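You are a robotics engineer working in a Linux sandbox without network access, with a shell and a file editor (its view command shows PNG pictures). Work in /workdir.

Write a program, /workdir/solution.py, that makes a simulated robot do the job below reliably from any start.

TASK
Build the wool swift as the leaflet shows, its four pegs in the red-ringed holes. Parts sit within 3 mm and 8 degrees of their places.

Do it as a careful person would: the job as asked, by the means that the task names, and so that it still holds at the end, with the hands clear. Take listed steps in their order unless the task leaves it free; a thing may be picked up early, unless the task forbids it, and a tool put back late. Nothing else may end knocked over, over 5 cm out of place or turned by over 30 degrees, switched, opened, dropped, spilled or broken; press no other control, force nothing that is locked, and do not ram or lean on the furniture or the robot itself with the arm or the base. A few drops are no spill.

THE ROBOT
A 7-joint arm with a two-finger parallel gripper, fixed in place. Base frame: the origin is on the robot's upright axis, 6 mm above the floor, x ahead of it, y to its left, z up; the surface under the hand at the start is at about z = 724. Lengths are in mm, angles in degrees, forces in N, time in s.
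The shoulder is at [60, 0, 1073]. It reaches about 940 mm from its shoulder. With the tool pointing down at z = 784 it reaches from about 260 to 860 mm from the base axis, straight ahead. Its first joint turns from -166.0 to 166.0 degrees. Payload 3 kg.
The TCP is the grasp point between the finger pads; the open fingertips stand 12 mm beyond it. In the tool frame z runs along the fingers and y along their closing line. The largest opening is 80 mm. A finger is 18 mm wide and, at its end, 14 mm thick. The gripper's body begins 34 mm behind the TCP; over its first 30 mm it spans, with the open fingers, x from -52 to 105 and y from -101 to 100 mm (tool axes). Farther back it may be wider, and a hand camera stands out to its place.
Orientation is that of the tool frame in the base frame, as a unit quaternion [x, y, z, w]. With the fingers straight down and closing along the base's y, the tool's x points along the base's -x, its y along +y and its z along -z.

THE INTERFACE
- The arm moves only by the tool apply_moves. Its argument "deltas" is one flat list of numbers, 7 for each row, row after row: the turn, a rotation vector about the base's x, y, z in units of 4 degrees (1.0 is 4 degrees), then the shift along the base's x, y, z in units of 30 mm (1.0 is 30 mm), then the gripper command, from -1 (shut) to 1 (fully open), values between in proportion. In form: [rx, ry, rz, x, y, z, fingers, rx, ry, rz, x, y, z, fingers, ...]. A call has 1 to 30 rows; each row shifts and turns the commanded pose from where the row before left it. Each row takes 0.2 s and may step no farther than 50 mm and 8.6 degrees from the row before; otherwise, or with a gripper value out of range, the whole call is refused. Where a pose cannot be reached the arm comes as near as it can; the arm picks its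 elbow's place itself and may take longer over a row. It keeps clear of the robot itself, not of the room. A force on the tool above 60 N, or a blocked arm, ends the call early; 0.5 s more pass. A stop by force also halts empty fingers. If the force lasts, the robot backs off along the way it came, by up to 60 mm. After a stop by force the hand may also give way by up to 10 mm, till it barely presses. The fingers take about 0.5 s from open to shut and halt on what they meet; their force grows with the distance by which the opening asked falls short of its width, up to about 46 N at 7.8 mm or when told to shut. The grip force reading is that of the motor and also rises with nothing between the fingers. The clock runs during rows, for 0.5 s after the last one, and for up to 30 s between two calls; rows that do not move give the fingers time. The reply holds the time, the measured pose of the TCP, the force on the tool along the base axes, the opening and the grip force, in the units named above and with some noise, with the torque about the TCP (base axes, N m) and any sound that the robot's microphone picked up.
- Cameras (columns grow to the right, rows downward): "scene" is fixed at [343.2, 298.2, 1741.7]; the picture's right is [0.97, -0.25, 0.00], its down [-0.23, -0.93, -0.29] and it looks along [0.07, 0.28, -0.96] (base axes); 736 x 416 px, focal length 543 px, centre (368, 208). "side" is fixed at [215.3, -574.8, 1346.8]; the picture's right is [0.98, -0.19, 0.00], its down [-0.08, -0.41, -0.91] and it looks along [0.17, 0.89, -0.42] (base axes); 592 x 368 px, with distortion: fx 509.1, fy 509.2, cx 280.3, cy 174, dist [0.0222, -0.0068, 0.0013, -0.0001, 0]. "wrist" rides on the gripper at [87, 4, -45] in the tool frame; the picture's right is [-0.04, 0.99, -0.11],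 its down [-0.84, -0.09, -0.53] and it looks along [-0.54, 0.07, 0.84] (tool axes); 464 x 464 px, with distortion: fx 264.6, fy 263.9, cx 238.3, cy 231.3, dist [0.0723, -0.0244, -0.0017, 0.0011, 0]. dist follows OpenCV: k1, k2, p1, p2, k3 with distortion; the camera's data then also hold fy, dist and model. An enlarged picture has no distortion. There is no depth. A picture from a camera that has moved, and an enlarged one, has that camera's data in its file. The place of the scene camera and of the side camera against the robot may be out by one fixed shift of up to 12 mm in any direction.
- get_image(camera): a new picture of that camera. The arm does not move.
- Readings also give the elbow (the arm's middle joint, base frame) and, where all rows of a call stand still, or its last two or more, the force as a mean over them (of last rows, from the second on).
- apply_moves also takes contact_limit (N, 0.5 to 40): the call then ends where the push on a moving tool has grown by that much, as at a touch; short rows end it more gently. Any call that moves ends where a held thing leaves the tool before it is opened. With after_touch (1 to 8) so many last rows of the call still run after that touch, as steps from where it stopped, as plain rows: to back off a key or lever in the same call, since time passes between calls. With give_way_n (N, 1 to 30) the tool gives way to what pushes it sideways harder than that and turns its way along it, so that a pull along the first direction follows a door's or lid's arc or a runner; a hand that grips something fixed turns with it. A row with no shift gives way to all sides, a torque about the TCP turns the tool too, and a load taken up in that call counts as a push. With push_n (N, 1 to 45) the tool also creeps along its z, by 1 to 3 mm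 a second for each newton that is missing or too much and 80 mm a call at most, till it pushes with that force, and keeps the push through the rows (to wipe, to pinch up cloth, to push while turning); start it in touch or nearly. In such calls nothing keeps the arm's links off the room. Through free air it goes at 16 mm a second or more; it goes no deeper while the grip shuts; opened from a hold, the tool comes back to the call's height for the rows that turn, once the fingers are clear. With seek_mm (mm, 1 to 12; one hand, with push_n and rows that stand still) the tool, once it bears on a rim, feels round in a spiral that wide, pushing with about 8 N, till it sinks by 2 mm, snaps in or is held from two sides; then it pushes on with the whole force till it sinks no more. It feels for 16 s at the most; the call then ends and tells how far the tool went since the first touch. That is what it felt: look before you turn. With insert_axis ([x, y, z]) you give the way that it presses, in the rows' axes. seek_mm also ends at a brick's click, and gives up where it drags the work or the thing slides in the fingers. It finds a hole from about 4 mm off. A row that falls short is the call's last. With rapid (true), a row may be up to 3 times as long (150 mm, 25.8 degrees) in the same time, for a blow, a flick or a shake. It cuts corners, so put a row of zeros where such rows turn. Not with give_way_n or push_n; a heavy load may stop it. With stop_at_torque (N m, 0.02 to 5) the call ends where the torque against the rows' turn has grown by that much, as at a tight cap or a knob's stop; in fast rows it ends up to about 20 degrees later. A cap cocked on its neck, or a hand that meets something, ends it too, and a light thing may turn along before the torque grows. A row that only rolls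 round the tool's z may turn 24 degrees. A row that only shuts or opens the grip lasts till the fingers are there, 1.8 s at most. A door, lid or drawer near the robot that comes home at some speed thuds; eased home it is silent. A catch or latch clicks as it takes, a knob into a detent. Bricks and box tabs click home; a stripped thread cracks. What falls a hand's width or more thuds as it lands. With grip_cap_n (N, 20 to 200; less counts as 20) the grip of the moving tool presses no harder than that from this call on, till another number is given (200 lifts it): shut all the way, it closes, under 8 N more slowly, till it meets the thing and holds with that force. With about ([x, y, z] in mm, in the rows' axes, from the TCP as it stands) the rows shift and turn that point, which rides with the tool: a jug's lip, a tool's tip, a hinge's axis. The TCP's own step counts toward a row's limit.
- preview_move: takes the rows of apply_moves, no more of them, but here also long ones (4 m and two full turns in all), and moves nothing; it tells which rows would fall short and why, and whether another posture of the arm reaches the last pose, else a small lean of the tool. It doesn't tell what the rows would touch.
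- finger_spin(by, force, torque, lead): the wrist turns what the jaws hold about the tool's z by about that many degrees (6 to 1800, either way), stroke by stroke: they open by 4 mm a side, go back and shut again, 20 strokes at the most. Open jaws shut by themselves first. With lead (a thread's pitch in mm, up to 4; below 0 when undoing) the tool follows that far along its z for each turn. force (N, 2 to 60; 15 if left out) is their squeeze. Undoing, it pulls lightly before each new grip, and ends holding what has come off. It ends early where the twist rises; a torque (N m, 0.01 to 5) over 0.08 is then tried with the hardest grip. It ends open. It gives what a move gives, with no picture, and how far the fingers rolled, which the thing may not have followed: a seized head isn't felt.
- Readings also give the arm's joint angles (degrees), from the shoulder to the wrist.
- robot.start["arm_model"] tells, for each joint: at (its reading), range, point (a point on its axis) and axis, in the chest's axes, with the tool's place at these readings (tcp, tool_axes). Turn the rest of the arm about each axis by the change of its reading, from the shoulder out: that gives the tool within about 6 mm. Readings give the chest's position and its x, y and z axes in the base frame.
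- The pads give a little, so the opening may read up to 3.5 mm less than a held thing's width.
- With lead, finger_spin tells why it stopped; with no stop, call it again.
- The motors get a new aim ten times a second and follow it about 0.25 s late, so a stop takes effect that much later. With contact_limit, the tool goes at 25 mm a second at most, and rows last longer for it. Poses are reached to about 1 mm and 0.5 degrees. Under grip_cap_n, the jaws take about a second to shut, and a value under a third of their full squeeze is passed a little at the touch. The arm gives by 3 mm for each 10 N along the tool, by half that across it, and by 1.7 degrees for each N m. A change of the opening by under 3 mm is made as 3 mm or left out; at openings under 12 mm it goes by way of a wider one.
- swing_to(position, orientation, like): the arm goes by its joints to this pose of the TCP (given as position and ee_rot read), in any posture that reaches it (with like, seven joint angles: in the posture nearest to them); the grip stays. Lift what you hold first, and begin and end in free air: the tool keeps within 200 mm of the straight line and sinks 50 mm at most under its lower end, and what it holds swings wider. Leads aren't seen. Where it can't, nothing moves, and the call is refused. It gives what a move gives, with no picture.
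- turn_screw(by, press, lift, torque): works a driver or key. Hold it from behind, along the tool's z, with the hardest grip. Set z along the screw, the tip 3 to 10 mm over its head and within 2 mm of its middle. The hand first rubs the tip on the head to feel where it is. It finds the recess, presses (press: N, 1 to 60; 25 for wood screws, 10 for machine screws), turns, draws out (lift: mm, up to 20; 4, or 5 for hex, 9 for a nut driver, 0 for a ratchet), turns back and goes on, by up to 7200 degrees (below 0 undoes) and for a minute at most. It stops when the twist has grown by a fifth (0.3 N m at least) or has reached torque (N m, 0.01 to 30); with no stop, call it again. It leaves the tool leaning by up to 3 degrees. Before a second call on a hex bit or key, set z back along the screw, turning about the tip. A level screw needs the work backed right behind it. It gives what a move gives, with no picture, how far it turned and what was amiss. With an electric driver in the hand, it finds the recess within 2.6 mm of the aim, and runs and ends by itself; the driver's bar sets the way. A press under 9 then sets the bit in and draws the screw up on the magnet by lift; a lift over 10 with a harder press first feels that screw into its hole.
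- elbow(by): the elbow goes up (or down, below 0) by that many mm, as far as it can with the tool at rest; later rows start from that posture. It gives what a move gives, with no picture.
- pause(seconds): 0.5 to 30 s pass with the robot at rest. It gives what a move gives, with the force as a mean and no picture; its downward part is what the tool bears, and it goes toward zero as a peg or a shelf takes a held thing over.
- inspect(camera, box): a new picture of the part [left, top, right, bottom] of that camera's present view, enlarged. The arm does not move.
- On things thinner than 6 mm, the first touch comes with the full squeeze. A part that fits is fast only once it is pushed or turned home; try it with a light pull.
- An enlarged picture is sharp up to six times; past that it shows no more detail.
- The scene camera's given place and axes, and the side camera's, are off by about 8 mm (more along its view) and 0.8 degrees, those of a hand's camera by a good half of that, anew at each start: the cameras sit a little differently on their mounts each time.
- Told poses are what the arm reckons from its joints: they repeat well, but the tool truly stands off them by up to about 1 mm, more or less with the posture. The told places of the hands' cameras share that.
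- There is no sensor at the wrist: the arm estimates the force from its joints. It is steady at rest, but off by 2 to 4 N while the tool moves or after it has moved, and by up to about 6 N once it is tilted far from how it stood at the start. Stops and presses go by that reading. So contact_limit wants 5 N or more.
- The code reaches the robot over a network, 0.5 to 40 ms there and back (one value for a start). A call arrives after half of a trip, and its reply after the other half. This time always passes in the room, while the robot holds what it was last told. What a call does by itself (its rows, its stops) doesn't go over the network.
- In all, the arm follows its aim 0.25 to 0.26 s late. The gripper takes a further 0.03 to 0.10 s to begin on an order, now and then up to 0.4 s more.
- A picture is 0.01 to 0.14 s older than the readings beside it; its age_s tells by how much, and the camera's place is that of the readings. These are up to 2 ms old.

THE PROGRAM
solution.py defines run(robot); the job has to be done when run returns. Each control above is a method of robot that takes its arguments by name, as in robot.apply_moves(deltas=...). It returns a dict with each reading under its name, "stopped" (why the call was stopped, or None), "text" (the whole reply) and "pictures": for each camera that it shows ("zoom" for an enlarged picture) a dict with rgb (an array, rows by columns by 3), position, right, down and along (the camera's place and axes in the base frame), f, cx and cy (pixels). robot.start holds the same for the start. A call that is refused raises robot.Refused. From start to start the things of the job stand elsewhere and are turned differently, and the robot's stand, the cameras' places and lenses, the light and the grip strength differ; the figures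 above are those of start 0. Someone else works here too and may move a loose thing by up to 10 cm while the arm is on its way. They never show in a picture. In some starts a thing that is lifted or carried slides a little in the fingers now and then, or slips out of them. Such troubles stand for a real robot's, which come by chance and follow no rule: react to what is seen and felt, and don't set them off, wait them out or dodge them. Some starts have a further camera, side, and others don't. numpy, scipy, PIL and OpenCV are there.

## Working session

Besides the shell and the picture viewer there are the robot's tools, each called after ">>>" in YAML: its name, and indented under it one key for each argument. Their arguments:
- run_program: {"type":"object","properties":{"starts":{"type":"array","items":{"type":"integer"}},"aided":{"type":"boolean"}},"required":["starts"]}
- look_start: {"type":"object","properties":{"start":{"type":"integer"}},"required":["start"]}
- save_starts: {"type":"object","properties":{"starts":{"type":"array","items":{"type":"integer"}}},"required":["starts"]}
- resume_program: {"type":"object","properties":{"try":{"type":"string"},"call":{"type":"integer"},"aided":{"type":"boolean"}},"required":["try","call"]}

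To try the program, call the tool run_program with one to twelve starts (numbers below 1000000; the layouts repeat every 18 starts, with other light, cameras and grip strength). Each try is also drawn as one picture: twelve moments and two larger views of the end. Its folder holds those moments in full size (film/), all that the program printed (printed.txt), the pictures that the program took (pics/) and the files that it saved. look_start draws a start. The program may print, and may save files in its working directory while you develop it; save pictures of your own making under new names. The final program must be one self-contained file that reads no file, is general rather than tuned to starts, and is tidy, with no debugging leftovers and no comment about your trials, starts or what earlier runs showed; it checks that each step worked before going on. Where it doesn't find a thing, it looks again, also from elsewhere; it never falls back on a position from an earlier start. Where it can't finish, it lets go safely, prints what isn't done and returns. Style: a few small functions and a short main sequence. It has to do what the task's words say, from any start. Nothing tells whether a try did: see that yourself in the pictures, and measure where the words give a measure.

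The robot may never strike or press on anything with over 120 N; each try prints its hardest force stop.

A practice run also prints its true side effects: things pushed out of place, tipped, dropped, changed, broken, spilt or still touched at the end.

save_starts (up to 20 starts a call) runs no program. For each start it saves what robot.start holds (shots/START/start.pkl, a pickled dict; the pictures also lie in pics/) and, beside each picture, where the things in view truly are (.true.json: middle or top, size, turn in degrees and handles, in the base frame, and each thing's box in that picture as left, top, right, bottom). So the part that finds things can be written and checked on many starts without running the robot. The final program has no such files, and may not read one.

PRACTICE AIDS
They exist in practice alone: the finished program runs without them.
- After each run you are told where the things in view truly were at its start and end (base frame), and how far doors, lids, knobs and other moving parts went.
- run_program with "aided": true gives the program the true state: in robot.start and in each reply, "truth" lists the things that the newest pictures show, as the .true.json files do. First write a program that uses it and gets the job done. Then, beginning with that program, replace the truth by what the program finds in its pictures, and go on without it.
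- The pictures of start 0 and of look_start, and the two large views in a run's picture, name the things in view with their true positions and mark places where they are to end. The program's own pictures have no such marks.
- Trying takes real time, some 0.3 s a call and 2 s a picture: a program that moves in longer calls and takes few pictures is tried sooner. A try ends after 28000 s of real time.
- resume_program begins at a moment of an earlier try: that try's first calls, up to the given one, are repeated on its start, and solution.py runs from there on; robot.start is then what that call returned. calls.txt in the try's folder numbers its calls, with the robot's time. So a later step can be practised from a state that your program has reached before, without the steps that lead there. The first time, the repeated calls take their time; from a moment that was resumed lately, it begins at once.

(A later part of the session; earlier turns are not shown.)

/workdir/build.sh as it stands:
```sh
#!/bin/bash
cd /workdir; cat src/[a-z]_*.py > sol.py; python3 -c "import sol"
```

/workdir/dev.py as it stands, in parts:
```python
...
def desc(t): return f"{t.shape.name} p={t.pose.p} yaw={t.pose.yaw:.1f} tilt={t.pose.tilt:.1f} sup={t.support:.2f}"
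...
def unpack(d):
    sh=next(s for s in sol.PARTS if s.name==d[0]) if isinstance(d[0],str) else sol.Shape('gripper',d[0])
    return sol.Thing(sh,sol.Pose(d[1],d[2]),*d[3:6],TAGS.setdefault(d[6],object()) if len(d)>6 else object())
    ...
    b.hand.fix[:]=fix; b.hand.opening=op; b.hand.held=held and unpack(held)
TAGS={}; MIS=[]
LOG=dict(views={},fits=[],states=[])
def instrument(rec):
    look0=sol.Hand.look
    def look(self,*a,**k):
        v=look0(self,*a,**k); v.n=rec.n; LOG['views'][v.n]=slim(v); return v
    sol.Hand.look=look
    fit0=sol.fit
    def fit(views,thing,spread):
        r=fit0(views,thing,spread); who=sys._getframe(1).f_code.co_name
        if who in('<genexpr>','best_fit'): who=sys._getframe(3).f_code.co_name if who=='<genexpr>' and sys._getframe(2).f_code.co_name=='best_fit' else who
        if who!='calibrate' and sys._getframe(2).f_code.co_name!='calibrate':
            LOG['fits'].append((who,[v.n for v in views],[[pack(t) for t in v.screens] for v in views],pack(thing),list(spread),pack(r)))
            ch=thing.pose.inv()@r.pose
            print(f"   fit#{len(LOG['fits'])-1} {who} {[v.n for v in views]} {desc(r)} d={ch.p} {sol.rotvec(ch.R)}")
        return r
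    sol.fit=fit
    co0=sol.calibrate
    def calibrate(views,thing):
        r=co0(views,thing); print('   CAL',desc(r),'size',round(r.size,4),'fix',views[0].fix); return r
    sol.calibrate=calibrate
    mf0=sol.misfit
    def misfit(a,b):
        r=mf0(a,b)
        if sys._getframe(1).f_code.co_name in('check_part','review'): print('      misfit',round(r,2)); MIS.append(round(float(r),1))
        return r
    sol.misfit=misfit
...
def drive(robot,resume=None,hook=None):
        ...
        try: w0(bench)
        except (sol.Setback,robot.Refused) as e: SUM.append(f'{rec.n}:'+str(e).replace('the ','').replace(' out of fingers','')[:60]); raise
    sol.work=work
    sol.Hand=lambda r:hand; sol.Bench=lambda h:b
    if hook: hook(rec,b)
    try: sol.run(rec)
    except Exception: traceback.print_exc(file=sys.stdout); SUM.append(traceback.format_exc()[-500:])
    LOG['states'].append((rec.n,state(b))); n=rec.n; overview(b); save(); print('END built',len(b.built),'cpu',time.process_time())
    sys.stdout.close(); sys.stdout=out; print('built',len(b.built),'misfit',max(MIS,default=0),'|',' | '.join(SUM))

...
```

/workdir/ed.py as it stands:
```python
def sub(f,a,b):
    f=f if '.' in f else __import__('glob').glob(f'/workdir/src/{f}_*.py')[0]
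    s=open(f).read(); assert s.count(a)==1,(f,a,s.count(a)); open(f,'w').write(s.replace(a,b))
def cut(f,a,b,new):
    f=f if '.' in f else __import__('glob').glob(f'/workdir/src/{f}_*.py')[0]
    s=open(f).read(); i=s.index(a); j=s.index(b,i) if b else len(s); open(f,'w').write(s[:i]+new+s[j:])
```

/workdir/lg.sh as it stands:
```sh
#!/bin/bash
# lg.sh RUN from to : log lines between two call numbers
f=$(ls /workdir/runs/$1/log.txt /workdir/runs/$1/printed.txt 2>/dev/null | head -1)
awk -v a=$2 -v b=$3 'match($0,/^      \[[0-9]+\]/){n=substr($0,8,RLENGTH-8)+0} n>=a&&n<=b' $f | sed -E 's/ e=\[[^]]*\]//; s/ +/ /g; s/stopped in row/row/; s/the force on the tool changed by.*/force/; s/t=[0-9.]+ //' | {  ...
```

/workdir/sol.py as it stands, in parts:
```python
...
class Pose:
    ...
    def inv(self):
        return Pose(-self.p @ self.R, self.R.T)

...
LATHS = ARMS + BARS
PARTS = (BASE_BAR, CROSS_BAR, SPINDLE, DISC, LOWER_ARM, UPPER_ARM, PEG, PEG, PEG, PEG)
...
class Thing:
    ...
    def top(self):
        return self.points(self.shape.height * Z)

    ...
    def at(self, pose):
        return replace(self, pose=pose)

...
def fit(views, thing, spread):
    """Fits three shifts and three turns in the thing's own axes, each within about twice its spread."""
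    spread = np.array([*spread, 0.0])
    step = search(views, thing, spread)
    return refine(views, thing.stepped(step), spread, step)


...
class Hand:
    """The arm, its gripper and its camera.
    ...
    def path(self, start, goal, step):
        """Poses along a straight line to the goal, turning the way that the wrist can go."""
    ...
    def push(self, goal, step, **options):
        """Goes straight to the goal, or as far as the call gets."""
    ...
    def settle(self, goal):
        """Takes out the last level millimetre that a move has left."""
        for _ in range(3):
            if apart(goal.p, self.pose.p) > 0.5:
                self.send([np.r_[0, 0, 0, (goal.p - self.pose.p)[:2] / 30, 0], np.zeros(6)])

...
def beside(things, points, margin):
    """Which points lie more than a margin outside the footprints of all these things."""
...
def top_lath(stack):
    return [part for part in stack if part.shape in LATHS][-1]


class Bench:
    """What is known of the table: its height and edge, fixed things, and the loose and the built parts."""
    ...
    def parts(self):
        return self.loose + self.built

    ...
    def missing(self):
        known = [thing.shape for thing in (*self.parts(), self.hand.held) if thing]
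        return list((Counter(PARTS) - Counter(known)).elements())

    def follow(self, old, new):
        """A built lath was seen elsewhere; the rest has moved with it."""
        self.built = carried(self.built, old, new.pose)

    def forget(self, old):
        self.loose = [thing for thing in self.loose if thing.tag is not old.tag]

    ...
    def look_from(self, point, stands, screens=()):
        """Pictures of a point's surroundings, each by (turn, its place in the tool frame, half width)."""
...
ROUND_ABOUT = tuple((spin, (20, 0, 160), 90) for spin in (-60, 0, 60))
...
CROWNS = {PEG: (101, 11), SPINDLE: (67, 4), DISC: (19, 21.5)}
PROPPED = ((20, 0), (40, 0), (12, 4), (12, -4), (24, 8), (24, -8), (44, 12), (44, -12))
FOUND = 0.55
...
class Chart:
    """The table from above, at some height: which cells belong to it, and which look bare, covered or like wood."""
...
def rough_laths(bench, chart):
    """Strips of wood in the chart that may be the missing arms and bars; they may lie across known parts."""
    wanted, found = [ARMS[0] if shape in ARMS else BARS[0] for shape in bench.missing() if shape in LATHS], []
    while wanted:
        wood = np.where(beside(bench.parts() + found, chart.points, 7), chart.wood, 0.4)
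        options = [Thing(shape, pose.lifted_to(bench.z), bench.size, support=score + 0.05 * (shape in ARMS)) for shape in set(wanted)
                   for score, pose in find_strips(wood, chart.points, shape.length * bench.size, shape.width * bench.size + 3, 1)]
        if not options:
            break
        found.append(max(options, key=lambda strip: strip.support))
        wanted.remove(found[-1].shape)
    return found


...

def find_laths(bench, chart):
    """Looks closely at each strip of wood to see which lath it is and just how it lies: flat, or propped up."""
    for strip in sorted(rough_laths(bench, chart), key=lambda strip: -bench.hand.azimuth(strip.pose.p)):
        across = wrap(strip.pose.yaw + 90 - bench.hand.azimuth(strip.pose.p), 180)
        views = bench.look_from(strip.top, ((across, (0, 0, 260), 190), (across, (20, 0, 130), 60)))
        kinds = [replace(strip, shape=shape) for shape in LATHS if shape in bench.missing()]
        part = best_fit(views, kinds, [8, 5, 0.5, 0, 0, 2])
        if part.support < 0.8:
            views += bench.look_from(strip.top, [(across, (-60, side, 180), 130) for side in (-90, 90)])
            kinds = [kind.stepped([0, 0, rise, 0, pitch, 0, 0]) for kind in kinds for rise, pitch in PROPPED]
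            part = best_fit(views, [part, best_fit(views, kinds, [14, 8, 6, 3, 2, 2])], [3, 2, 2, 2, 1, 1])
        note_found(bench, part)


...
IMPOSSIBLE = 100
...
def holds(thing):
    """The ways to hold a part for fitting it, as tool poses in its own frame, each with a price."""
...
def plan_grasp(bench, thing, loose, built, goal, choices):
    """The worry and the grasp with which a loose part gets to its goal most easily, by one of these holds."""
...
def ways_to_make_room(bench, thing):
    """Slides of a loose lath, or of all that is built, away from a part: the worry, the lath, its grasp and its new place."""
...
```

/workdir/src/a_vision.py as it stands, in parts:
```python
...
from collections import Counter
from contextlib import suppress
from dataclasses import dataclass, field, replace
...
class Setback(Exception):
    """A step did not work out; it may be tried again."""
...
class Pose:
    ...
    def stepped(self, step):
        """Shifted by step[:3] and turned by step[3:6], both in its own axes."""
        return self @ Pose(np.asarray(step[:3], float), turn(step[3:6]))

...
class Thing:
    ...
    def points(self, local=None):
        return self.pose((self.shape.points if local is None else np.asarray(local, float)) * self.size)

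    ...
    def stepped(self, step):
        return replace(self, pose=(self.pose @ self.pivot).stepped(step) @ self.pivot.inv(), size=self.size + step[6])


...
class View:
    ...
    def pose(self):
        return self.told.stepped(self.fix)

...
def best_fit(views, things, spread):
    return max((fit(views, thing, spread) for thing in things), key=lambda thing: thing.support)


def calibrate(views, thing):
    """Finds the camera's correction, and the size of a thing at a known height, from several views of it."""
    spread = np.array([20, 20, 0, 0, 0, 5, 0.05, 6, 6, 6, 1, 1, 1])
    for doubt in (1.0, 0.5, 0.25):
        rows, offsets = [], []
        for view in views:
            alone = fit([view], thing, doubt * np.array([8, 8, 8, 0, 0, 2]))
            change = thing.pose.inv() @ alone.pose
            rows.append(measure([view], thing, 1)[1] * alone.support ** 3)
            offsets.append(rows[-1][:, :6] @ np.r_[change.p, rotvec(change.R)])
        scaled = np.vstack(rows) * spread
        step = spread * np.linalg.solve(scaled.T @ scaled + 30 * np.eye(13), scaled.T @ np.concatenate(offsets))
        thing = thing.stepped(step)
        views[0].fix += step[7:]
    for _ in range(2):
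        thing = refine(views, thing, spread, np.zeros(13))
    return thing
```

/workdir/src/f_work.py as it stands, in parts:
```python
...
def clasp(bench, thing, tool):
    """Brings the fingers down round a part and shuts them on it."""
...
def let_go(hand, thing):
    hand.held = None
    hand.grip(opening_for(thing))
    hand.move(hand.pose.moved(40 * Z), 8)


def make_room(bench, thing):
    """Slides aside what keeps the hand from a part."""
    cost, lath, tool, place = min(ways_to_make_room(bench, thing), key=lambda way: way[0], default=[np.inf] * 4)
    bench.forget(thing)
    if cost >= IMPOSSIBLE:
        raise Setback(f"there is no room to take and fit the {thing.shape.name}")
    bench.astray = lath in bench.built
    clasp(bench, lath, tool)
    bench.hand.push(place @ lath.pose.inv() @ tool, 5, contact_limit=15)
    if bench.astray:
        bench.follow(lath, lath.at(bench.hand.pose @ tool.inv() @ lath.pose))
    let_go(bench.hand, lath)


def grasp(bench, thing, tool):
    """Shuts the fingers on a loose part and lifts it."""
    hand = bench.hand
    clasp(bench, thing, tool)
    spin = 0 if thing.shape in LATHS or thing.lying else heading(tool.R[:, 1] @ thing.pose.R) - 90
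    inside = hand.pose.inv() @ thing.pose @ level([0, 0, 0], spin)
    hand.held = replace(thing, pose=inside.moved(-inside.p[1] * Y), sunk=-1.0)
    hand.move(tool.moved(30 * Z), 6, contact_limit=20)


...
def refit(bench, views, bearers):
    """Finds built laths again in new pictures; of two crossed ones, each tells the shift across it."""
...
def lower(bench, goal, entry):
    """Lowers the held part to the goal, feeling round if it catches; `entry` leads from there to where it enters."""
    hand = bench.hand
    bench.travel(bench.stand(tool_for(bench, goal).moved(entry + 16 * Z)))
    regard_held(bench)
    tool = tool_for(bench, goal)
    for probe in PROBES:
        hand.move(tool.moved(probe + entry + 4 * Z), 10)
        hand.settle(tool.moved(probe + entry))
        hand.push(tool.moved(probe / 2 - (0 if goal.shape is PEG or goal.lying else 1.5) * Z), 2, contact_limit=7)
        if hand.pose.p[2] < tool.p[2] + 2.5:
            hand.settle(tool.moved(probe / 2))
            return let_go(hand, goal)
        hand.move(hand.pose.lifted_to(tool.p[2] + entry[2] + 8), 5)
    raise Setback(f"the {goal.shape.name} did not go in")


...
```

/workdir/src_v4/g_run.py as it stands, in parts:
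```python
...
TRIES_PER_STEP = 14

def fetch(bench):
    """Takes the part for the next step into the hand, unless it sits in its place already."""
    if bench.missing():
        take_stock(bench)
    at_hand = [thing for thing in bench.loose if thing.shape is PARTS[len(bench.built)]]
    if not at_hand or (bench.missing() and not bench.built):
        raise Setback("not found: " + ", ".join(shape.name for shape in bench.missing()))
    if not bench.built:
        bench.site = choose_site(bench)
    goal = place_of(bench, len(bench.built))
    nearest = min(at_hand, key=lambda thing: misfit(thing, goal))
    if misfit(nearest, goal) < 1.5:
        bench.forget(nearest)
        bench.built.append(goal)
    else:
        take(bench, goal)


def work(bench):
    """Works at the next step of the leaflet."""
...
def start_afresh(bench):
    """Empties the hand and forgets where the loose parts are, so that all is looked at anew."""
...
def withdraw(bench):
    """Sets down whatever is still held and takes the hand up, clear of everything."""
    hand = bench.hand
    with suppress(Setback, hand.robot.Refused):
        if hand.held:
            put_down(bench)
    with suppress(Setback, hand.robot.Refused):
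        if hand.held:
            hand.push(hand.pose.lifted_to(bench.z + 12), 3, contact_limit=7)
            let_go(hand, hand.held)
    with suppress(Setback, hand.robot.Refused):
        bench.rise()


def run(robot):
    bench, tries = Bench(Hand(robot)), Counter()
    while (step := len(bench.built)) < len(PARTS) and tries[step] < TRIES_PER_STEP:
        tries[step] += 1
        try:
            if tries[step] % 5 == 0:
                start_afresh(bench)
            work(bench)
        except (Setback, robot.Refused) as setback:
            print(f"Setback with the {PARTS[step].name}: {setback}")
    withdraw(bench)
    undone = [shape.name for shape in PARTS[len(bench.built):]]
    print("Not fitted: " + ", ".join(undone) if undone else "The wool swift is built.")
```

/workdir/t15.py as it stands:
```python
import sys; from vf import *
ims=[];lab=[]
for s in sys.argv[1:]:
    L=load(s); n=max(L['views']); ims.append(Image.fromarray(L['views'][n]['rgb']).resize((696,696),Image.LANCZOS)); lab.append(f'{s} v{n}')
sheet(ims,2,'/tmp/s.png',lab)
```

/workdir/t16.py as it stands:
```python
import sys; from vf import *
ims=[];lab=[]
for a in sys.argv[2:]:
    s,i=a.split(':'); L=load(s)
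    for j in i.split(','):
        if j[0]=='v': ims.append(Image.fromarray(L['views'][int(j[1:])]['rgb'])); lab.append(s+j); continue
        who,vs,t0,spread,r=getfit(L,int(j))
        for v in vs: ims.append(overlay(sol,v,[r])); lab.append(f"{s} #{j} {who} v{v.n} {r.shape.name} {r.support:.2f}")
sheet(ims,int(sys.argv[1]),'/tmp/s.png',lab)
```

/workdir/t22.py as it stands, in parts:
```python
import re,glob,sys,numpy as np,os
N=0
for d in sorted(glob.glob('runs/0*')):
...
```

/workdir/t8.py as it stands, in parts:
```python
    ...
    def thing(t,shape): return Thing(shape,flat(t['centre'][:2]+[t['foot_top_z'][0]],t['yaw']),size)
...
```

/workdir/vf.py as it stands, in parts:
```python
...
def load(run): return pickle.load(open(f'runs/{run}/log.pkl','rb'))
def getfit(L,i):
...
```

```bash
cd /workdir && python3 t15.py 024_start17 024_start24 024_start26 024_start22; ./lg.sh 024_start24 245 274 | grep -v apply | cut -c1-140; python3 t22.py | tail -50
```

```text
Setback with the upper arm: the upper arm slipped out of the fingers
== call 245: step 5 upper arm
 [249] swing {'position': [294.1, 465.6, 1207.0], 'orientation': [-0.5219744238798296, 0.8529582060718287, -0.0009999510036012061, -0.001999
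 [254] swing {'position': [575.7, 64.9, 1207.5], 'orientation': [-0.06200458850933083, 0.9980738601985832, 0.0, -0.002000148016430027], 'lik
 [257] swing {'position': [47.5, 520.5, 1207.7], 'orientation': [0.7130812959018632, -0.7010799276678908, 0.0010001140194977047, 0.001000114
 fit#103 find_laths [260, 262] upper arm p=[626.63 624.07 737.12] yaw=116.5 tilsup=0.18 d=[0.65 1.09 0.02] [ 0. 0. -1.01]
 fit#104 find_laths [260, 262, 264, 266] upper arm p=[622.06 618.22 746.83] yaw=116.7 tilsup=0.22 d=[ -2.43 7.85 -10.27] [ 3.21 -0.4 -0.81]
 fit#105 find_laths [260, 262, 264, 266] upper arm p=[614.16 613.65 766.37] yaw=116.3 tilsup=0.18 d=[ -2.84 16.96 -10.73] [ 1.98 -1.16 -1.23
 fit#106 find_laths [260, 262, 264, 266] upper arm p=[615.31 635.05 744.09] yaw=116.2 tilsup=0.23 d=[15.93 6.07 -3.91] [ 3.72 -3.41 -1.23]
 fit#107 find_laths [260, 262, 264, 266] upper arm p=[619.35 625.05 745.58] yaw=117.2 tilsup=0.25 d=[ 4.63 7.1 -3.85] [ 3.79 2.48 -0.35]
 fit#108 find_laths [260, 262, 264, 266] upper arm p=[617.15 620.39 753.46] yaw=113.5 tilsup=0.21 d=[ 2.81 11.21 -7.32] [ 1.26 -2.44 -3.97]
 fit#109 find_laths [260, 262, 264, 266] upper arm p=[614.9 624.38 753.81] yaw=119.4 tilsup=0.20 d=[ 5.26 11.36 -8.1 ] [1.1 2.52 1.91]
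 fit#110 find_laths [260, 262, 264, 266] upper arm p=[621.56 623.94 768.48] yaw=121.2 tilsup=0.21 d=[ 5.44 5.65 -11.75] [1.18 2.11 3.58]
 fit#111 find_laths [260, 262, 264, 266] upper arm p=[608.93 615.85 777.91] yaw=120.9 tilsup=0.17 d=[ 0.84 20.59 -3.44] [3.11 1.7 3.32]
 fit#112 find_laths [260, 262, 264, 266] upper arm p=[624.39 622.74 740.21] yaw=116.4 tilsup=0.22 d=[-0.19 2.6 3.08] [ 2.05 0.04 -0.05]
 fit#113 find_laths [260, 262, 264, 266] upper arm p=[620.61 623.1 744.69] yaw=116.9 tilsup=0.26 d=[-2.34 -0.29 -0.81] [ 1.21 0.56 -0.34]
 fit#114 find_laths [268, 270] upper arm p=[618.5 607.92 737.21] yaw=112.1 tilsup=0.11 d=[ 4.39 -9.33 0.11] [ 0. 0. -2.94]
 fit#115 find_laths [268, 270, 272, 274] upper arm p=[614.39 631.28 747.4 ] yaw=116.2 tilsup=0.21 d=[ 27.3 -15.48 -9.7 ] [3.08 0.31 1.15]
 fit#116 find_laths [268, 270, 272, 274] upper arm p=[620.09 596.77 764.07] yaw=115.6 tilsup=0.17 d=[ -6.38 -6.06 -13.03] [0.38 1.49 0.62]
 fit#117 find_laths [268, 270, 272, 274] upper arm p=[623. 616.11 745.67] yaw=115.3 tilsup=0.23 d=[ 10.13 -16.87 -2.73] [ 3.56 -2.36 0.4 ]
 fit#118 find_laths [268, 270, 272, 274] upper arm p=[625.35 616.04 743.25] yaw=116.8 tilsup=0.23 d=[ 8.42 -18.97 -6.45] [1.11 3.33 1.81]
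 fit#119 find_laths [268, 270, 272, 274] upper arm p=[621.48 598.35 761. ] yaw=111.8 tilsup=0.20 d=[-5.47 -7.99 -0.87] [ 0.94 -0.65 -3.21]
 fit#120 find_laths [268, 270, 272, 274] upper arm p=[626.34 600.55 752.06] yaw=119.9 tilsup=0.23 d=[ -6.8 -13.32 -8.17] [2.91 2.72 4.84]
 fit#121 find_laths [268, 270, 272, 274] upper arm p=[610.71 595.35 778.84] yaw=110.4 tilsup=0.19 d=[-3.17 3.04 -2.99] [-1. -2.36 -4.57]
 fit#122 find_laths [268, 270, 272, 274] upper arm p=[608.36 616.3 773.22] yaw=118.4 tilsup=0.15 d=[ 14.27 -3.68 -11.09] [-0.58 3.76 3.39]
 fit#123 find_laths [268, 270, 272, 274] upper arm p=[621.2 610.88 738.82] yaw=111.7 tilsup=0.10 d=[ 1.73 -3.61 1.61] [ 0.93 0.08 -0.36]
 fit#124 find_laths [268, 270, 272, 274] upper arm p=[625.3 616.82 741.99] yaw=116.6 tilsup=0.25 d=[ 0.71 -0.32 -1.26] [ 2.59 0.35 -0.23]
Setback with the upper arm: not found: upper arm
== call 274: step 5 upper arm
017_start11 step 4 lower arm OUT from pick 59.0 from site 312.0 height 54.0
017_start15 step 1 cross bar OUT from pick 1.0 from site 136.0 height 55.0
017_start3 step 3 spacer disc OUT from pick 85.0 from site 369.0 height 154.0
017_start3 step 3 spacer disc shift from pick 441.0 from site 68.0 height 113.0
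017_start3 step 4 lower arm OUT from pick 0.0 from site 429.0 height 43.0
017_start8 step 0 base bar OUT from pick 41.0 from site 41.0 height 36.0
017_start9 step 1 cross bar OUT from pick 0.0 from site 391.0 height 45.0
017_start9 step 3 spacer disc shift from pick 374.0 from site 69.0 height 112.0
019_start19 step 3 spacer disc shift from pick 604.0 from site 67.0 height 113.0
019_start24 step 1 cross bar OUT from pick 187.0 from site 92.0 height 50.0
019_start3 step 3 spacer disc OUT from pick 289.0 from site 165.0 height 152.0
019_start3 step 4 lower arm OUT from pick 0.0 from site 429.0 height 85.0
019_start34 step 8 peg OUT from pick 157.0 from site 141.0 height 173.0
021_start19 step 2 spindle OUT from pick 75.0 from site 359.0 height 103.0
021_start24 step 2 spindle OUT from pick 1.0 from site 225.0 height 105.0
021_start34 step 5 upper arm OUT from pick 1.0 from site 347.0 height 116.0
023_start3 step 4 lower arm OUT from pick 113.0 from site 315.0 height 88.0
023_start5 step 2 spindle OUT from pick 203.0 from site 151.0 height 100.0
024_start18 step 1 cross bar OUT from pick 128.0 from site 69.0 height 56.0
024_start22 step 2 spindle OUT from pick 146.0 from site 269.0 height 102.0
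024_start22 step 3 spacer disc shift from pick 1.0 from site 306.0 height 83.0
024_start22 step 3 spacer disc OUT from pick 1.0 from site 306.0 height 83.0
024_start24 step 2 spindle OUT from pick 100.0 from site 313.0 height 102.0
024_start25 step 2 spindle shift from pick 0.0 from site 373.0 height 89.0
024_start25 step 2 spindle OUT from pick 65.0 from site 66.0 height 100.0
024_start25 step 2 spindle OUT from pick 0.0 from site 257.0 height 67.0
025_start107 step 5 upper arm OUT from pick 0.0 from site 309.0 height 104.0
83
```

View /tmp/s.png

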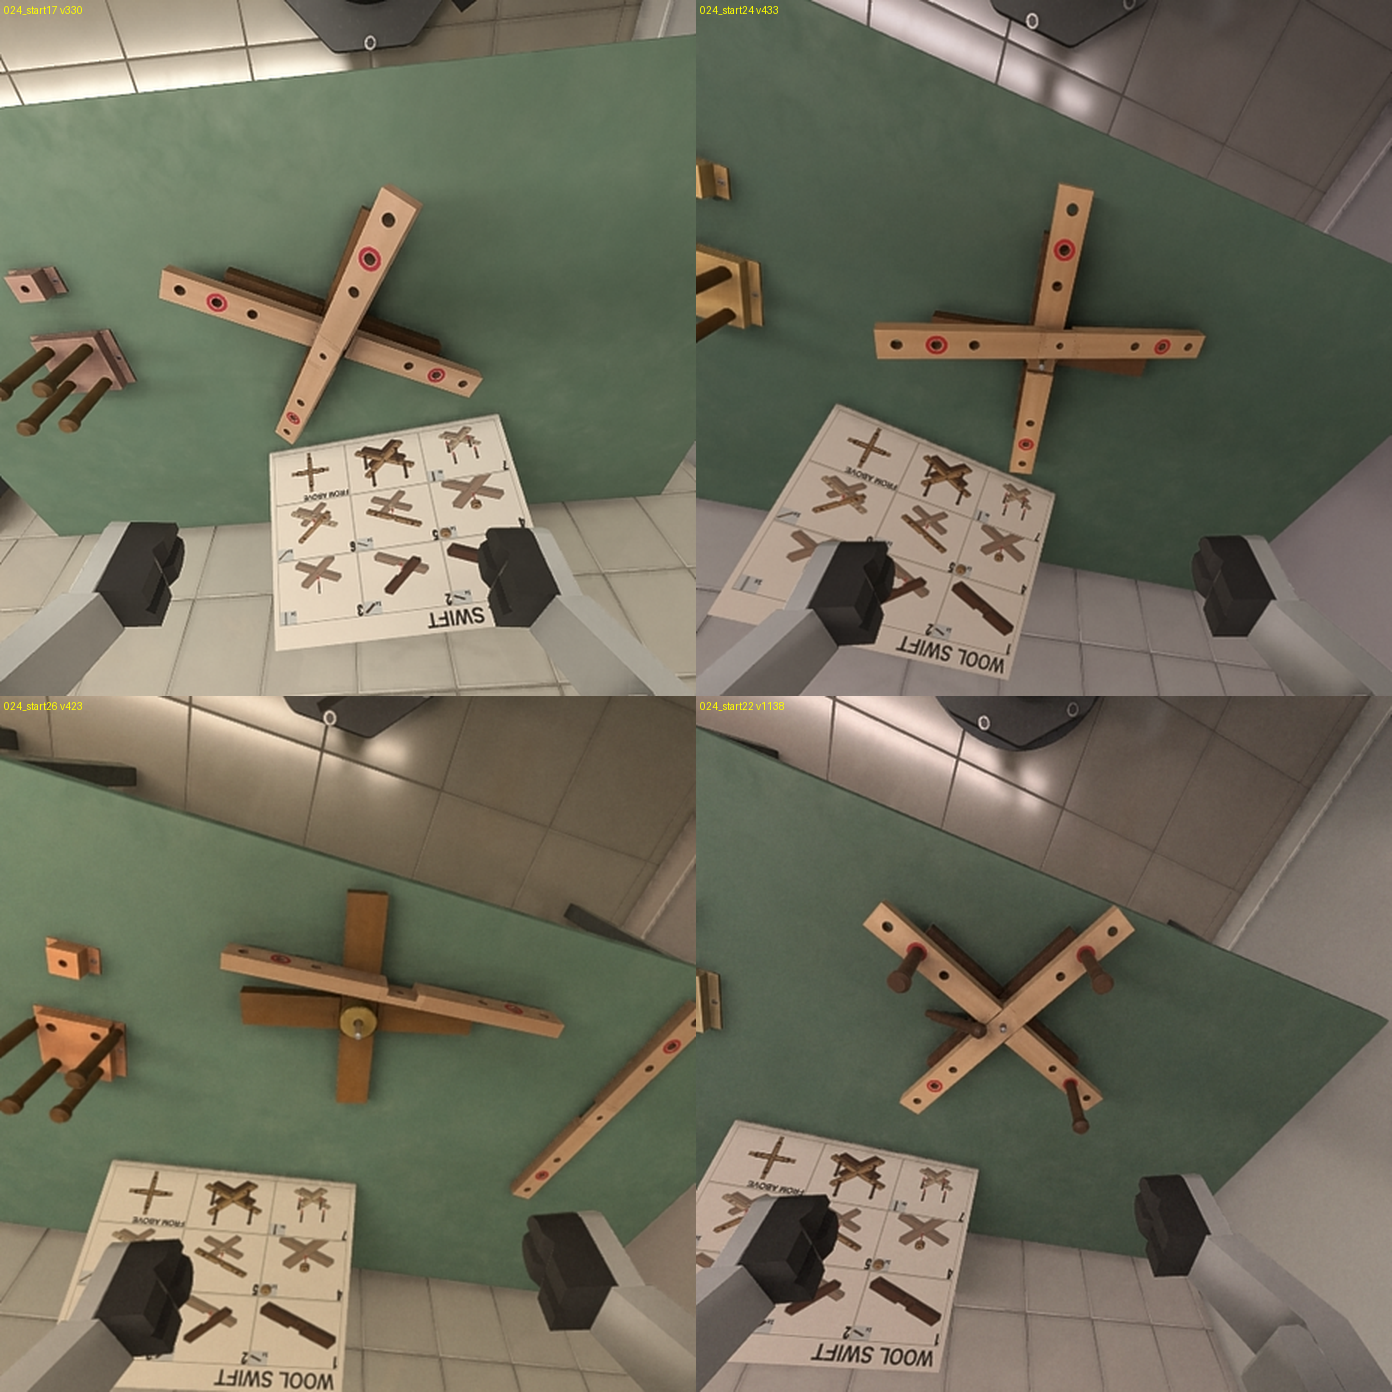

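```bash
cd /workdir && python3 - <<'E'
from ed import *
sub('d','PROPPED = ((20, 0), (40, 0), (12, 4), (12, -4), (24, 8), (24, -8), (44, 12), (44, -12))',
'''PROPPED = ((20, 0), (40, 0), (58, 0), *((rise, side * pitch) for side in (-1, 1)
                                        for rise, pitch in ((12, 4), (24, 8), (44, 12), (60, 16))))''')
sub('d','''    while wanted:
        wood = np.where(beside(bench.parts() + found, chart.points, 7), chart.wood, 0.4)
''','''    known = [part for part in bench.parts() if part.top[2] > chart.points[0, 0, 2] - 35]
    while wanted:
        wood = np.where(beside(known + found, chart.points, 7), chart.wood, 0.4)
''')
sub('d','''    find_laths(bench, chart)
    if set(bench.missing()) & set(LATHS):
        find_laths(bench, Chart(bench, views, 45))
''','''    for height in (8, 45, 68):
        if set(bench.missing()) & set(LATHS):
            find_laths(bench, Chart(bench, views, height))
''')
sub('f','if hand.pose.p[2] < tool.p[2] + 2.5:','if hand.pose.p[2] < tool.p[2] + 4:')
cut('f','def make_room(','def grasp(','''def slide(bench, lath, tool, place):
    """Takes hold of a lath, slides it towards a place and lets go; tells where it got to."""
    hand, goal = bench.hand, place @ lath.pose.inv() @ tool
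    clasp(bench, lath, tool)
    hand.push(goal, 5, contact_limit=15)
    if not hand.stopped:
        hand.settle(goal)
    moved = lath.at(hand.pose @ tool.inv() @ lath.pose)
    let_go(hand, lath)
    return moved


def make_room(bench, thing):
    """Slides aside what keeps the hand from a part."""
    cost, lath, tool, place = min(ways_to_make_room(bench, thing), key=lambda way: way[0], default=[np.inf] * 4)
    bench.forget(thing)
    if cost >= IMPOSSIBLE:
        raise Setback(f"there is no room to take and fit the {thing.shape.name}")
    bench.astray = lath in bench.built
    moved = slide(bench, lath, tool, place)
    if bench.astray:
        bench.follow(lath, moved)


''')
open('src/f_work.py','a').write('''

def off_centre(bench):
    """The way from the middle of the arms to the middle of the foot, as seen from three sides."""
    views = bench.look_from(bench.built[3].top, ROUND_ABOUT, bench.built)
    refit(bench, views, (0, 1))
    foot = bench.built[0].pose.p
    refit(bench, views, (4, 5))
    return foot - bench.built[0].pose.p


def centre_arms(bench):
    """The spindle has play in its holes; if the arms have come to sit off the middle, slides them back."""
    for _ in range(3):
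        way = off_centre(bench)
        arm = top_lath(bench.built)
        place = arm.pose.moved(way)
        cost, tool = plan_grasp(bench, arm, bench.built[6:], [], arm.at(place), holds(arm))
        if np.linalg.norm(way) < 1.6 or cost >= IMPOSSIBLE:
            return
        slide(bench, arm, tool, place)
''')
cut('g','def run(robot)',None,'''def build(bench):
    """Goes through the leaflet's steps, trying each anew after a setback, and checks the whole at the end."""
    tries = Counter()
    while (step := len(bench.built)) < len(PARTS):
        tries[step] += 1
        if tries[step] > TRIES_PER_STEP:
            return
        with weathering(bench):
            if tries[step] % 5 == 0:
                start_afresh(bench)
            work(bench)
    with weathering(bench):
        centre_arms(bench)


def run(robot):
    bench = Bench(Hand(robot))
    build(bench)
    withdraw(bench)
    undone = [shape.name for shape in PARTS[len(bench.built):]]
    print("Not fitted: " + ", ".join(undone) if undone else "The wool swift is built.")
''')
sub('g','''def fetch(bench):''','''@contextmanager
def weathering(bench):
    """Reports a setback or a refused move and lets the program go on."""
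    try:
        yield
    except (Setback, bench.hand.robot.Refused) as setback:
        print(f"Setback: {setback}")


def fetch(bench):''')
s=open('src/g_run.py').read().replace('with suppress(Setback, hand.robot.Refused):','with weathering(bench):'); open('src/g_run.py','w').write(s)
sub('a','from contextlib import suppress','from contextlib import contextmanager, suppress')
sub('dev.py','''    mf0=sol.misfit''','''    oc0=sol.off_centre
    def off_centre(b):
        r=oc0(b); print('OFF',r); OFF.append(round(float(np.linalg.norm(r)),1)); return r
    sol.off_centre=off_centre
    mf0=sol.misfit''')
sub('dev.py','TAGS={}; MIS=[]','TAGS={}; MIS=[]; OFF=[]')
sub('dev.py',"max(MIS,default=0),'|'","max(MIS,default=0),'off',OFF,'|'")
E
./build.sh; grep -n -E '== call|END' runs/024_start1[2346]/log.txt | awk -F: '{a[$1]=$0} END{for(k in a) print a[k]}'; python3 - <<'E'
import sys; sys.path.insert(0,'/workdir')
from vf import *
for r in ('024_start12','024_start13','024_start14','024_start16'): print(r,load(r)['states'][-1][0])
E
cat > res.sh <<'E'
#!/bin/bash
cat > /workdir/solution.py <<F
import sys; sys.path.insert(0,'/workdir')
from dev import *
def run(robot):
    sol.TRIES_PER_STEP=${3:-5}
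    drive(robot,resume=('$1',$2))
F
E
chmod +x res.sh; ./res.sh 024_start17 238
```

```text
runs/024_start13/log.txt:525:END built 10 cpu 68.443778017
runs/024_start12/log.txt:733:END built 10 cpu 89.561809798
runs/024_start16/log.txt:631:END built 10 cpu 80.302994708
runs/024_start14/log.txt:666:END built 10 cpu 78.257987859
024_start12 596
024_start13 431
024_start14 544
024_start16 541
```

>>> resume_program:
  try: "024_start17"
  call: 238

```text
start 17: the program ran to its end; ended at 557 s after 115 calls; force stops 0; side effects: none; picture: runs/026_start17/film.png
truly, at the start (base frame, mm): 
truly, at the end (base frame, mm): swift base bar middle [504.0, 308.0, 746.0], turned 106.0 degrees; swift cross bar middle [505.0, 308.0, 746.0], turned -164.0 degrees; steel spindle middle [504.0, 308.0, 775.0], turned 1.0 degrees; swift spacer disc middle [504.0, 307.0, 767.0], turned 167.0 degrees; swift arm middle [504.0, 307.0, 787.0], turned 106.0 degrees; swift arm middle [519.0, 306.0, 805.0], turned -163.0 degrees; swift peg middle [742.0, 54.0, 797.0], turned -47.0 degrees; swift peg middle [779.0, 14.0, 797.0], turned -47.0 degrees; swift peg middle [784.0, 93.0, 797.0], turned -47.0 degrees; swift peg middle [822.0, 53.0, 797.0], turned -47.0 degrees
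built 5 misfit 0 off [] | 261:not found: upper arm | 280:not found: upper arm | 299:not found: upper arm | 318:not found: upper arm | 349:not found: upper arm
```

```bash
cd /workdir && ./lg.sh 026_start17 238 262 | grep -v -E 'apply|swing' | cut -c1-150; python3 t16.py 2 026_start17:13
```

```text
 fit#0 find_laths [255, 257] upper arm p=[491.28 304.73 735.73] yaw=16.5 tilsup=0.17 d=[-7.2 6.82 0.03] [0. 0. 1.48]
 fit#1 find_laths [255, 257, 259, 261] upper arm p=[498.62 300.09 755.59] yaw=16.5 tilsup=0.16 d=[-1.3 0.45 -0.11] [-0.87 -0.27 1.54]
 fit#2 find_laths [255, 257, 259, 261] upper arm p=[506.27 305.23 789.96] yaw=13.7 tilsup=0.14 d=[ 7.41 3.43 14.26] [ 2.61 3.39 -1.35]
 fit#3 find_laths [255, 257, 259, 261] upper arm p=[512.18 301.2 800.23] yaw=12.7 tilsup=0.16 d=[12.08 -2. 6.53] [ 2.77 5.69 -2.42]
 fit#4 find_laths [255, 257, 259, 261] upper arm p=[487.92 298.4 751.17] yaw=15.7 tilsup=0.14 d=[-11.81 1.58 4.31] [-0.46 1.1 0.69]
 fit#5 find_laths [255, 257, 259, 261] upper arm p=[502.86 298.38 764.48] yaw=13.9 tilsup=0.12 d=[ 2.99 -2.3 4.41] [-0.6 -0.43 -1.09]
 fit#6 find_laths [255, 257, 259, 261] upper arm p=[512.72 297.41 776.13] yaw=12.3 tilsup=0.13 d=[10.62 -5.79 -5.9 ] [-0.04 -1.02 -2.64]
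 fit#7 find_laths [255, 257, 259, 261] upper arm p=[497.79 288.3 781.67] yaw=13.0 tilsup=0.14 d=[ -8.83 -10.73 -12.06] [ 2.06 1.29 -1.96]
 fit#8 find_laths [255, 257, 259, 261] upper arm p=[514.38 303.83 741.68] yaw=15.8 tilsup=0.12 d=[15.26 -0.03 -4.97] [-0.72 -0.9 0.76]
 fit#9 find_laths [255, 257, 259, 261] upper arm p=[506.28 298.94 746.85] yaw=18.6 tilsup=0.15 d=[ 7.52 -2.65 -11.92] [ 1.75 -0.68 3.55]
 fit#10 find_laths [255, 257, 259, 261] upper arm p=[513. 310.01 791.32] yaw=15.0 tilsup=0.18 d=[12.4 6.31 14.52] [ 5.45 -0.82 0.02]
 fit#11 find_laths [255, 257, 259, 261] upper arm p=[505.98 297.77 803.59] yaw=17.9 tilsup=0.18 d=[ 2.82 -3.7 9.02] [ 0.23 -1.65 2.81]
 fit#12 find_laths [255, 257, 259, 261] upper arm p=[495.43 299.03 735.34] yaw=16.6 tilsup=0.18 d=[ 2.36 -6.64 -0.4 ] [-0.19 0.16 0.09]
 fit#13 find_laths [255, 257, 259, 261] upper arm p=[516.52 309.29 792.74] yaw=15.2 tilsup=0.24 d=[ 2.87 -1.41 2.15] [0.87 0.22 0.21]
Setback: not found: upper arm
== call 261: step 5 upper arm
```

View /tmp/s.png

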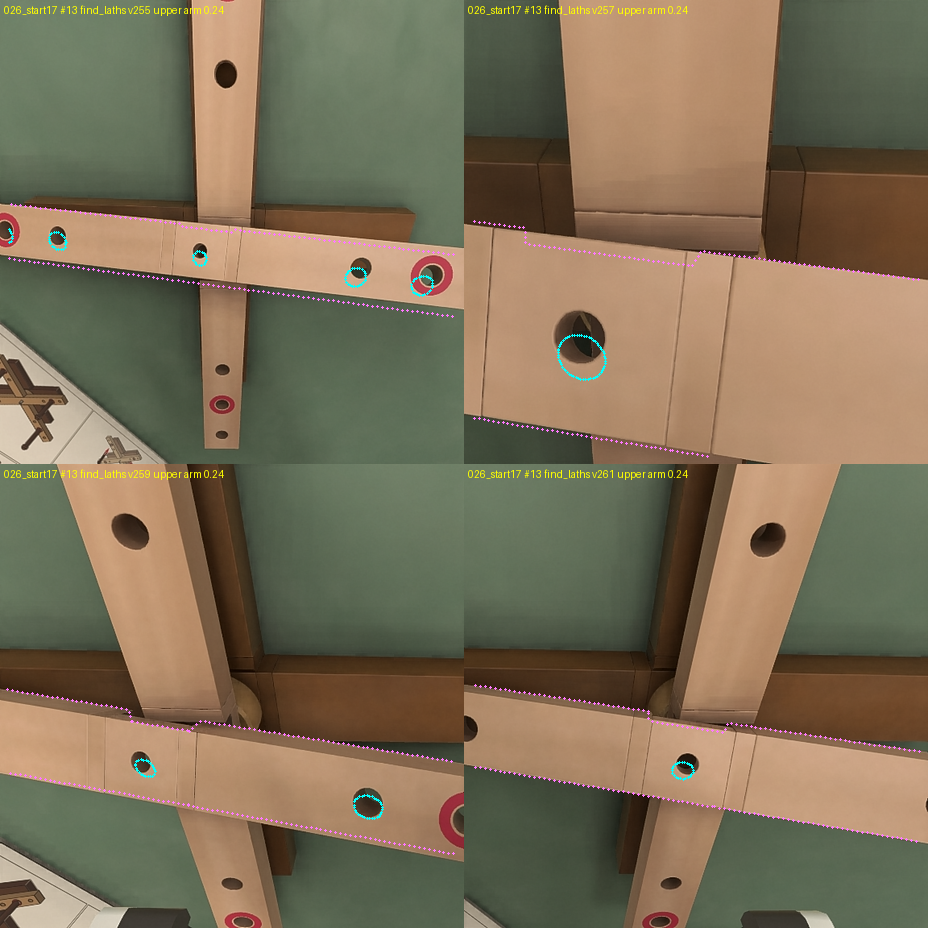

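```bash
cd /workdir && python3 - <<'E'
from ed import *
sub('a','''def calibrate(views, thing):''','''def narrow_down(views, guesses, spread):
    """Fits many rough guesses, then the better ones ever more narrowly, and gives the best."""
    for share in (1, 0.6, 0.4, 0.2):
        fits = [fit(views, guess, np.multiply(share, spread)) for guess in guesses]
        guesses = sorted(fits, key=lambda thing: -thing.support)[:1 + len(fits) // 3]
    return guesses[0]


def calibrate(views, thing):''')
sub('d','''            part = best_fit(views, [part, best_fit(views, kinds, [14, 8, 6, 3, 2, 2])], [3, 2, 2, 2, 1, 1])
''','''            part = narrow_down(views, [part, *kinds], [14, 8, 6, 3, 2, 2])
''')
E
./build.sh; cat > t32.py <<'E'
from vf import *
import glob,time
for d in sorted(glob.glob('runs/0*/log.pkl')):
    r=d.split('/')[1]
    if r<'019' or not any(len(l.split(']')[0].split(','))==4 for l in open(f'runs/{r}/log.txt') if 'find_laths' in l): continue
    L=load(r); G={}
    for i,f in enumerate(L['fits']):
        if f[0]=='find_laths': G.setdefault(f[1][0],[]).append(i)
    k=0
    for n,ii in G.items():
        if len(L['fits'][ii[-1]][1])<4: continue
        k+=1
        if k>3: break
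        first=[i for i in ii if len(L['fits'][i][1])==2]
        kinds=[unpack(L['fits'][i][3]) for i in first]; part=max((unpack(L['fits'][i][5]) for i in first),key=lambda t:t.support)
        vs=getfit(L,ii[-1])[1]; old=max(L['fits'][i][5][5] for i in ii[-2:]); t=time.time()
        new=sol.narrow_down(vs,[part]+[kk.stepped([0,0,a,0,b,0,0]) for kk in kinds for a,b in sol.PROPPED],[14,8,6,3,2,2])
        print(r,n,f'{part.support:.2f} old {old:.2f} new',desc(new),round(time.time()-t),flush=True)
E
timeout 570 python3 t32.py
```

```text
023_start1 55 0.66 old 0.76 new cross bar p=[532.04 371.51 729.92] yaw=40.3 tilt=0.2 sup=0.76 2
023_start11 43 0.79 old 0.89 new lower arm p=[174.77 733.28 726.48] yaw=49.2 tilt=1.3 sup=0.89 9
024_start12 101 0.53 old 0.93 new cross bar p=[327.46 484.44 748.04] yaw=116.3 tilt=6.8 sup=0.93 2
024_start12 300 0.22 old 0.95 new lower arm p=[364.58 541.31 750.79] yaw=30.0 tilt=0.7 sup=0.95 3
024_start14 132 0.45 old 0.96 new cross bar p=[182.94 620.39 756.19] yaw=105.9 tilt=7.1 sup=0.96 2
024_start16 268 0.20 old 0.90 new lower arm p=[531.29 430.93 758.58] yaw=50.5 tilt=5.6 sup=0.90 3
024_start18 90 0.16 old 0.89 new cross bar p=[379.76 409.08 739.43] yaw=73.2 tilt=8.0 sup=0.90 2
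024_start24 260 0.18 old 0.26 new upper arm p=[612.59 639.93 743.87] yaw=116.4 tilt=5.7 sup=0.28 3
024_start24 268 0.11 old 0.25 new upper arm p=[625.32 617.61 740.96] yaw=116.4 tilt=4.9 sup=0.26 3
024_start24 290 0.21 old 0.26 new upper arm p=[612.92 639.79 742.98] yaw=116.5 tilt=5.2 sup=0.27 3
024_start25 101 0.32 old 0.91 new cross bar p=[346.03 485.97 746.97] yaw=141.2 tilt=17.8 sup=0.89 2
024_start26 258 0.13 old 0.14 new lower arm p=[681.12 853.39 735.77] yaw=139.3 tilt=0.5 sup=0.15 2
024_start26 266 0.11 old 0.19 new lower arm p=[664.05 807.84 743.98] yaw=139.3 tilt=4.3 sup=0.18 2
024_start26 285 0.08 old 0.13 new lower arm p=[684.51 869.43 783.35] yaw=137.4 tilt=19.3 sup=0.17 2
024_start27 237 0.28 old 0.96 new lower arm p=[561.07   2.7  754.02] yaw=38.2 tilt=5.2 sup=0.96 3
026_start17 255 0.17 old 0.24 new upper arm p=[518.68 302.38 799.71] yaw=18.2 tilt=14.7 sup=0.34 3
026_start17 274 0.12 old 0.22 new upper arm p=[514.72 302.65 799.8 ] yaw=15.7 tilt=13.9 sup=0.34 3
026_start17 293 0.11 old 0.19 new upper arm p=[517.33 303.08 799.18] yaw=18.0 tilt=15.3 sup=0.32 3
```

```bash
cd /workdir && sed -i 's/\[14,8,6,3,2,2\]/[14,8,6,7,2,2]/' t32.py && timeout 570 python3 t32.py
```

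```text
023_start1 55 0.66 old 0.76 new cross bar p=[532.05 371.49 729.91] yaw=40.3 tilt=0.3 sup=0.76 2
023_start11 43 0.79 old 0.89 new lower arm p=[174.76 733.25 726.48] yaw=49.2 tilt=1.3 sup=0.89 8
024_start12 101 0.53 old 0.93 new cross bar p=[327.46 484.44 748.04] yaw=116.3 tilt=6.8 sup=0.93 2
024_start12 300 0.22 old 0.95 new lower arm p=[364.58 541.31 750.79] yaw=30.0 tilt=0.7 sup=0.95 3
024_start14 132 0.45 old 0.96 new cross bar p=[182.94 620.39 756.19] yaw=105.9 tilt=7.1 sup=0.96 2
024_start16 268 0.20 old 0.90 new lower arm p=[531.29 430.93 758.58] yaw=50.5 tilt=5.6 sup=0.90 3
024_start18 90 0.16 old 0.89 new cross bar p=[379.76 409.09 739.43] yaw=73.2 tilt=8.0 sup=0.89 2
024_start24 260 0.18 old 0.26 new upper arm p=[612.06 640.07 743.95] yaw=116.4 tilt=7.5 sup=0.28 2
024_start24 268 0.11 old 0.25 new upper arm p=[603.84 595.73 782.11] yaw=116.3 tilt=9.7 sup=0.27 2
024_start24 290 0.21 old 0.26 new upper arm p=[621.35 623.24 742.63] yaw=116.6 tilt=5.3 sup=0.25 3
024_start25 101 0.32 old 0.91 new cross bar p=[346.02 485.97 746.97] yaw=141.2 tilt=17.8 sup=0.89 2
024_start26 258 0.13 old 0.14 new lower arm p=[678.01 855.72 732.53] yaw=140.4 tilt=5.1 sup=0.13 3
024_start26 266 0.11 old 0.19 new lower arm p=[656.13 793.03 757.84] yaw=139.9 tilt=17.3 sup=0.21 3
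024_start26 285 0.08 old 0.13 new lower arm p=[685.55 868.58 782.89] yaw=137.2 tilt=19.2 sup=0.16 3
024_start27 237 0.28 old 0.96 new lower arm p=[561.07   2.7  754.01] yaw=38.2 tilt=5.2 sup=0.96 2
026_start17 255 0.17 old 0.24 new upper arm p=[515.85 308.67 797.05] yaw=16.6 tilt=27.9 sup=0.93 2
026_start17 274 0.12 old 0.22 new upper arm p=[515.78 308.75 797.17] yaw=16.7 tilt=28.6 sup=0.92 2
026_start17 293 0.11 old 0.19 new upper arm p=[515.9  308.53 797.28] yaw=16.7 tilt=28.2 sup=0.92 3
```

```bash
cd /workdir && python3 - <<'E'
from ed import *
sub('d','[14, 8, 6, 3, 2, 2]','[14, 8, 6, 7, 2, 2]')
E
./build.sh; ./res.sh 024_start17 238
```

```text
(no output)
```

>>> resume_program:
  try: "024_start17"
  call: 238

```text
start 17: the program ran to its end; ended at 576 s after 125 calls; force stops 0; side effects: none; picture: runs/027_start17/film.png
truly, at the start (base frame, mm): 
truly, at the end (base frame, mm): swift base bar middle [504.0, 308.0, 746.0], turned 106.0 degrees; swift cross bar middle [505.0, 308.0, 746.0], turned -164.0 degrees; swift spacer disc middle [504.0, 308.0, 767.0], turned 167.0 degrees; swift arm middle [504.0, 309.0, 787.0], turned 106.0 degrees; swift arm middle [535.0, 311.0, 807.0], turned -155.0 degrees; swift peg middle [742.0, 54.0, 797.0], turned -47.0 degrees; swift peg middle [779.0, 14.0, 797.0], turned -47.0 degrees; swift peg middle [784.0, 93.0, 797.0], turned -47.0 degrees; swift peg middle [822.0, 53.0, 797.0], turned -47.0 degrees
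built 5 misfit 0 off [] | 266:arm did not get to [586. 323. 794.] (stopped in row 7: force | 289:not found: upper arm | 308:not found: upper arm | 327:not found: upper arm | 359:not found: upper arm
```

```bash
cd /workdir && ./res.sh 024_start24 245
```

```text
(no output)
```

>>> resume_program:
  try: "024_start24"
  call: 245

```text
start 24: the program ran to its end; ended at 583 s after 153 calls; force stops 0; side effects: none; picture: runs/028_start24/film.png
truly, at the start (base frame, mm): 
truly, at the end (base frame, mm): swift base bar middle [382.0, 515.0, 747.0], turned -131.0 degrees; swift cross bar middle [382.0, 515.0, 747.0], turned -41.0 degrees; steel spindle middle [382.0, 515.0, 773.0], turned -165.0 degrees; swift spacer disc middle [382.0, 514.0, 766.0], turned 48.0 degrees; swift arm middle [381.0, 515.0, 785.0], turned 48.0 degrees; swift arm middle [381.0, 515.0, 785.0], turned -42.0 degrees; swift peg middle [484.0, 422.0, 832.0], turned -33.0 degrees; swift peg middle [278.0, 608.0, 832.0], turned -78.0 degrees; swift peg middle [288.0, 412.0, 832.0], turned -18.0 degrees; swift peg middle [474.0, 617.0, 832.0], turned -63.0 degrees
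built 10 misfit 0.6 off [0.7] |
```

```bash
cd /workdir && ./res.sh 024_start12 596
```

```text
(no output)
```

>>> resume_program:
  try: "024_start12"
  call: 596

```text
start 12: the program ran to its end; ended at 927 s after 10 calls; force stops 0; side effects: none; picture: runs/029_start12/film.png
truly, at the start (base frame, mm): 
truly, at the end (base frame, mm): swift base bar middle [371.0, 480.0, 742.0], turned 18.0 degrees; swift cross bar middle [371.0, 480.0, 742.0], turned 107.0 degrees; steel spindle middle [370.0, 478.0, 767.0], turned -29.0 degrees; swift spacer disc middle [370.0, 479.0, 760.0], turned 133.0 degrees; swift arm middle [369.0, 478.0, 778.0], turned -2.0 degrees; swift arm middle [369.0, 477.0, 778.0], turned -92.0 degrees; swift peg middle [500.0, 473.0, 822.0], turned -6.0 degrees; swift peg middle [239.0, 482.0, 823.0], turned -1.0 degrees; swift peg middle [364.0, 346.0, 822.0], turned -99.0 degrees; swift peg middle [373.0, 608.0, 823.0], turned -46.0 degrees
built 10 misfit 0 off [] |
```

```bash
cd /workdir && ./res.sh 024_start14 544
```

```text
(no output)
```

>>> resume_program:
  try: "024_start14"
  call: 544

```text
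start 14: the program ran to its end; ended at 839 s after 10 calls; force stops 0; side effects: none; picture: runs/030_start14/film.png
truly, at the start (base frame, mm): 
truly, at the end (base frame, mm): swift base bar middle [73.0, 606.0, 749.0], turned 45.0 degrees; swift cross bar middle [73.0, 607.0, 749.0], turned -45.0 degrees; steel spindle middle [71.0, 607.0, 777.0], turned -11.0 degrees; swift spacer disc middle [72.0, 607.0, 770.0], turned -117.0 degrees; swift arm middle [70.0, 608.0, 789.0], turned -160.0 degrees; swift arm middle [70.0, 607.0, 789.0], turned -70.0 degrees; swift peg middle [21.0, 739.0, 837.0], turned 68.0 degrees; swift peg middle [120.0, 475.0, 837.0], turned -10.0 degrees; swift peg middle [203.0, 657.0, 837.0], turned 23.0 degrees; swift peg middle [-62.0, 559.0, 837.0], turned -7.0 degrees
built 10 misfit 0 off [] |
```

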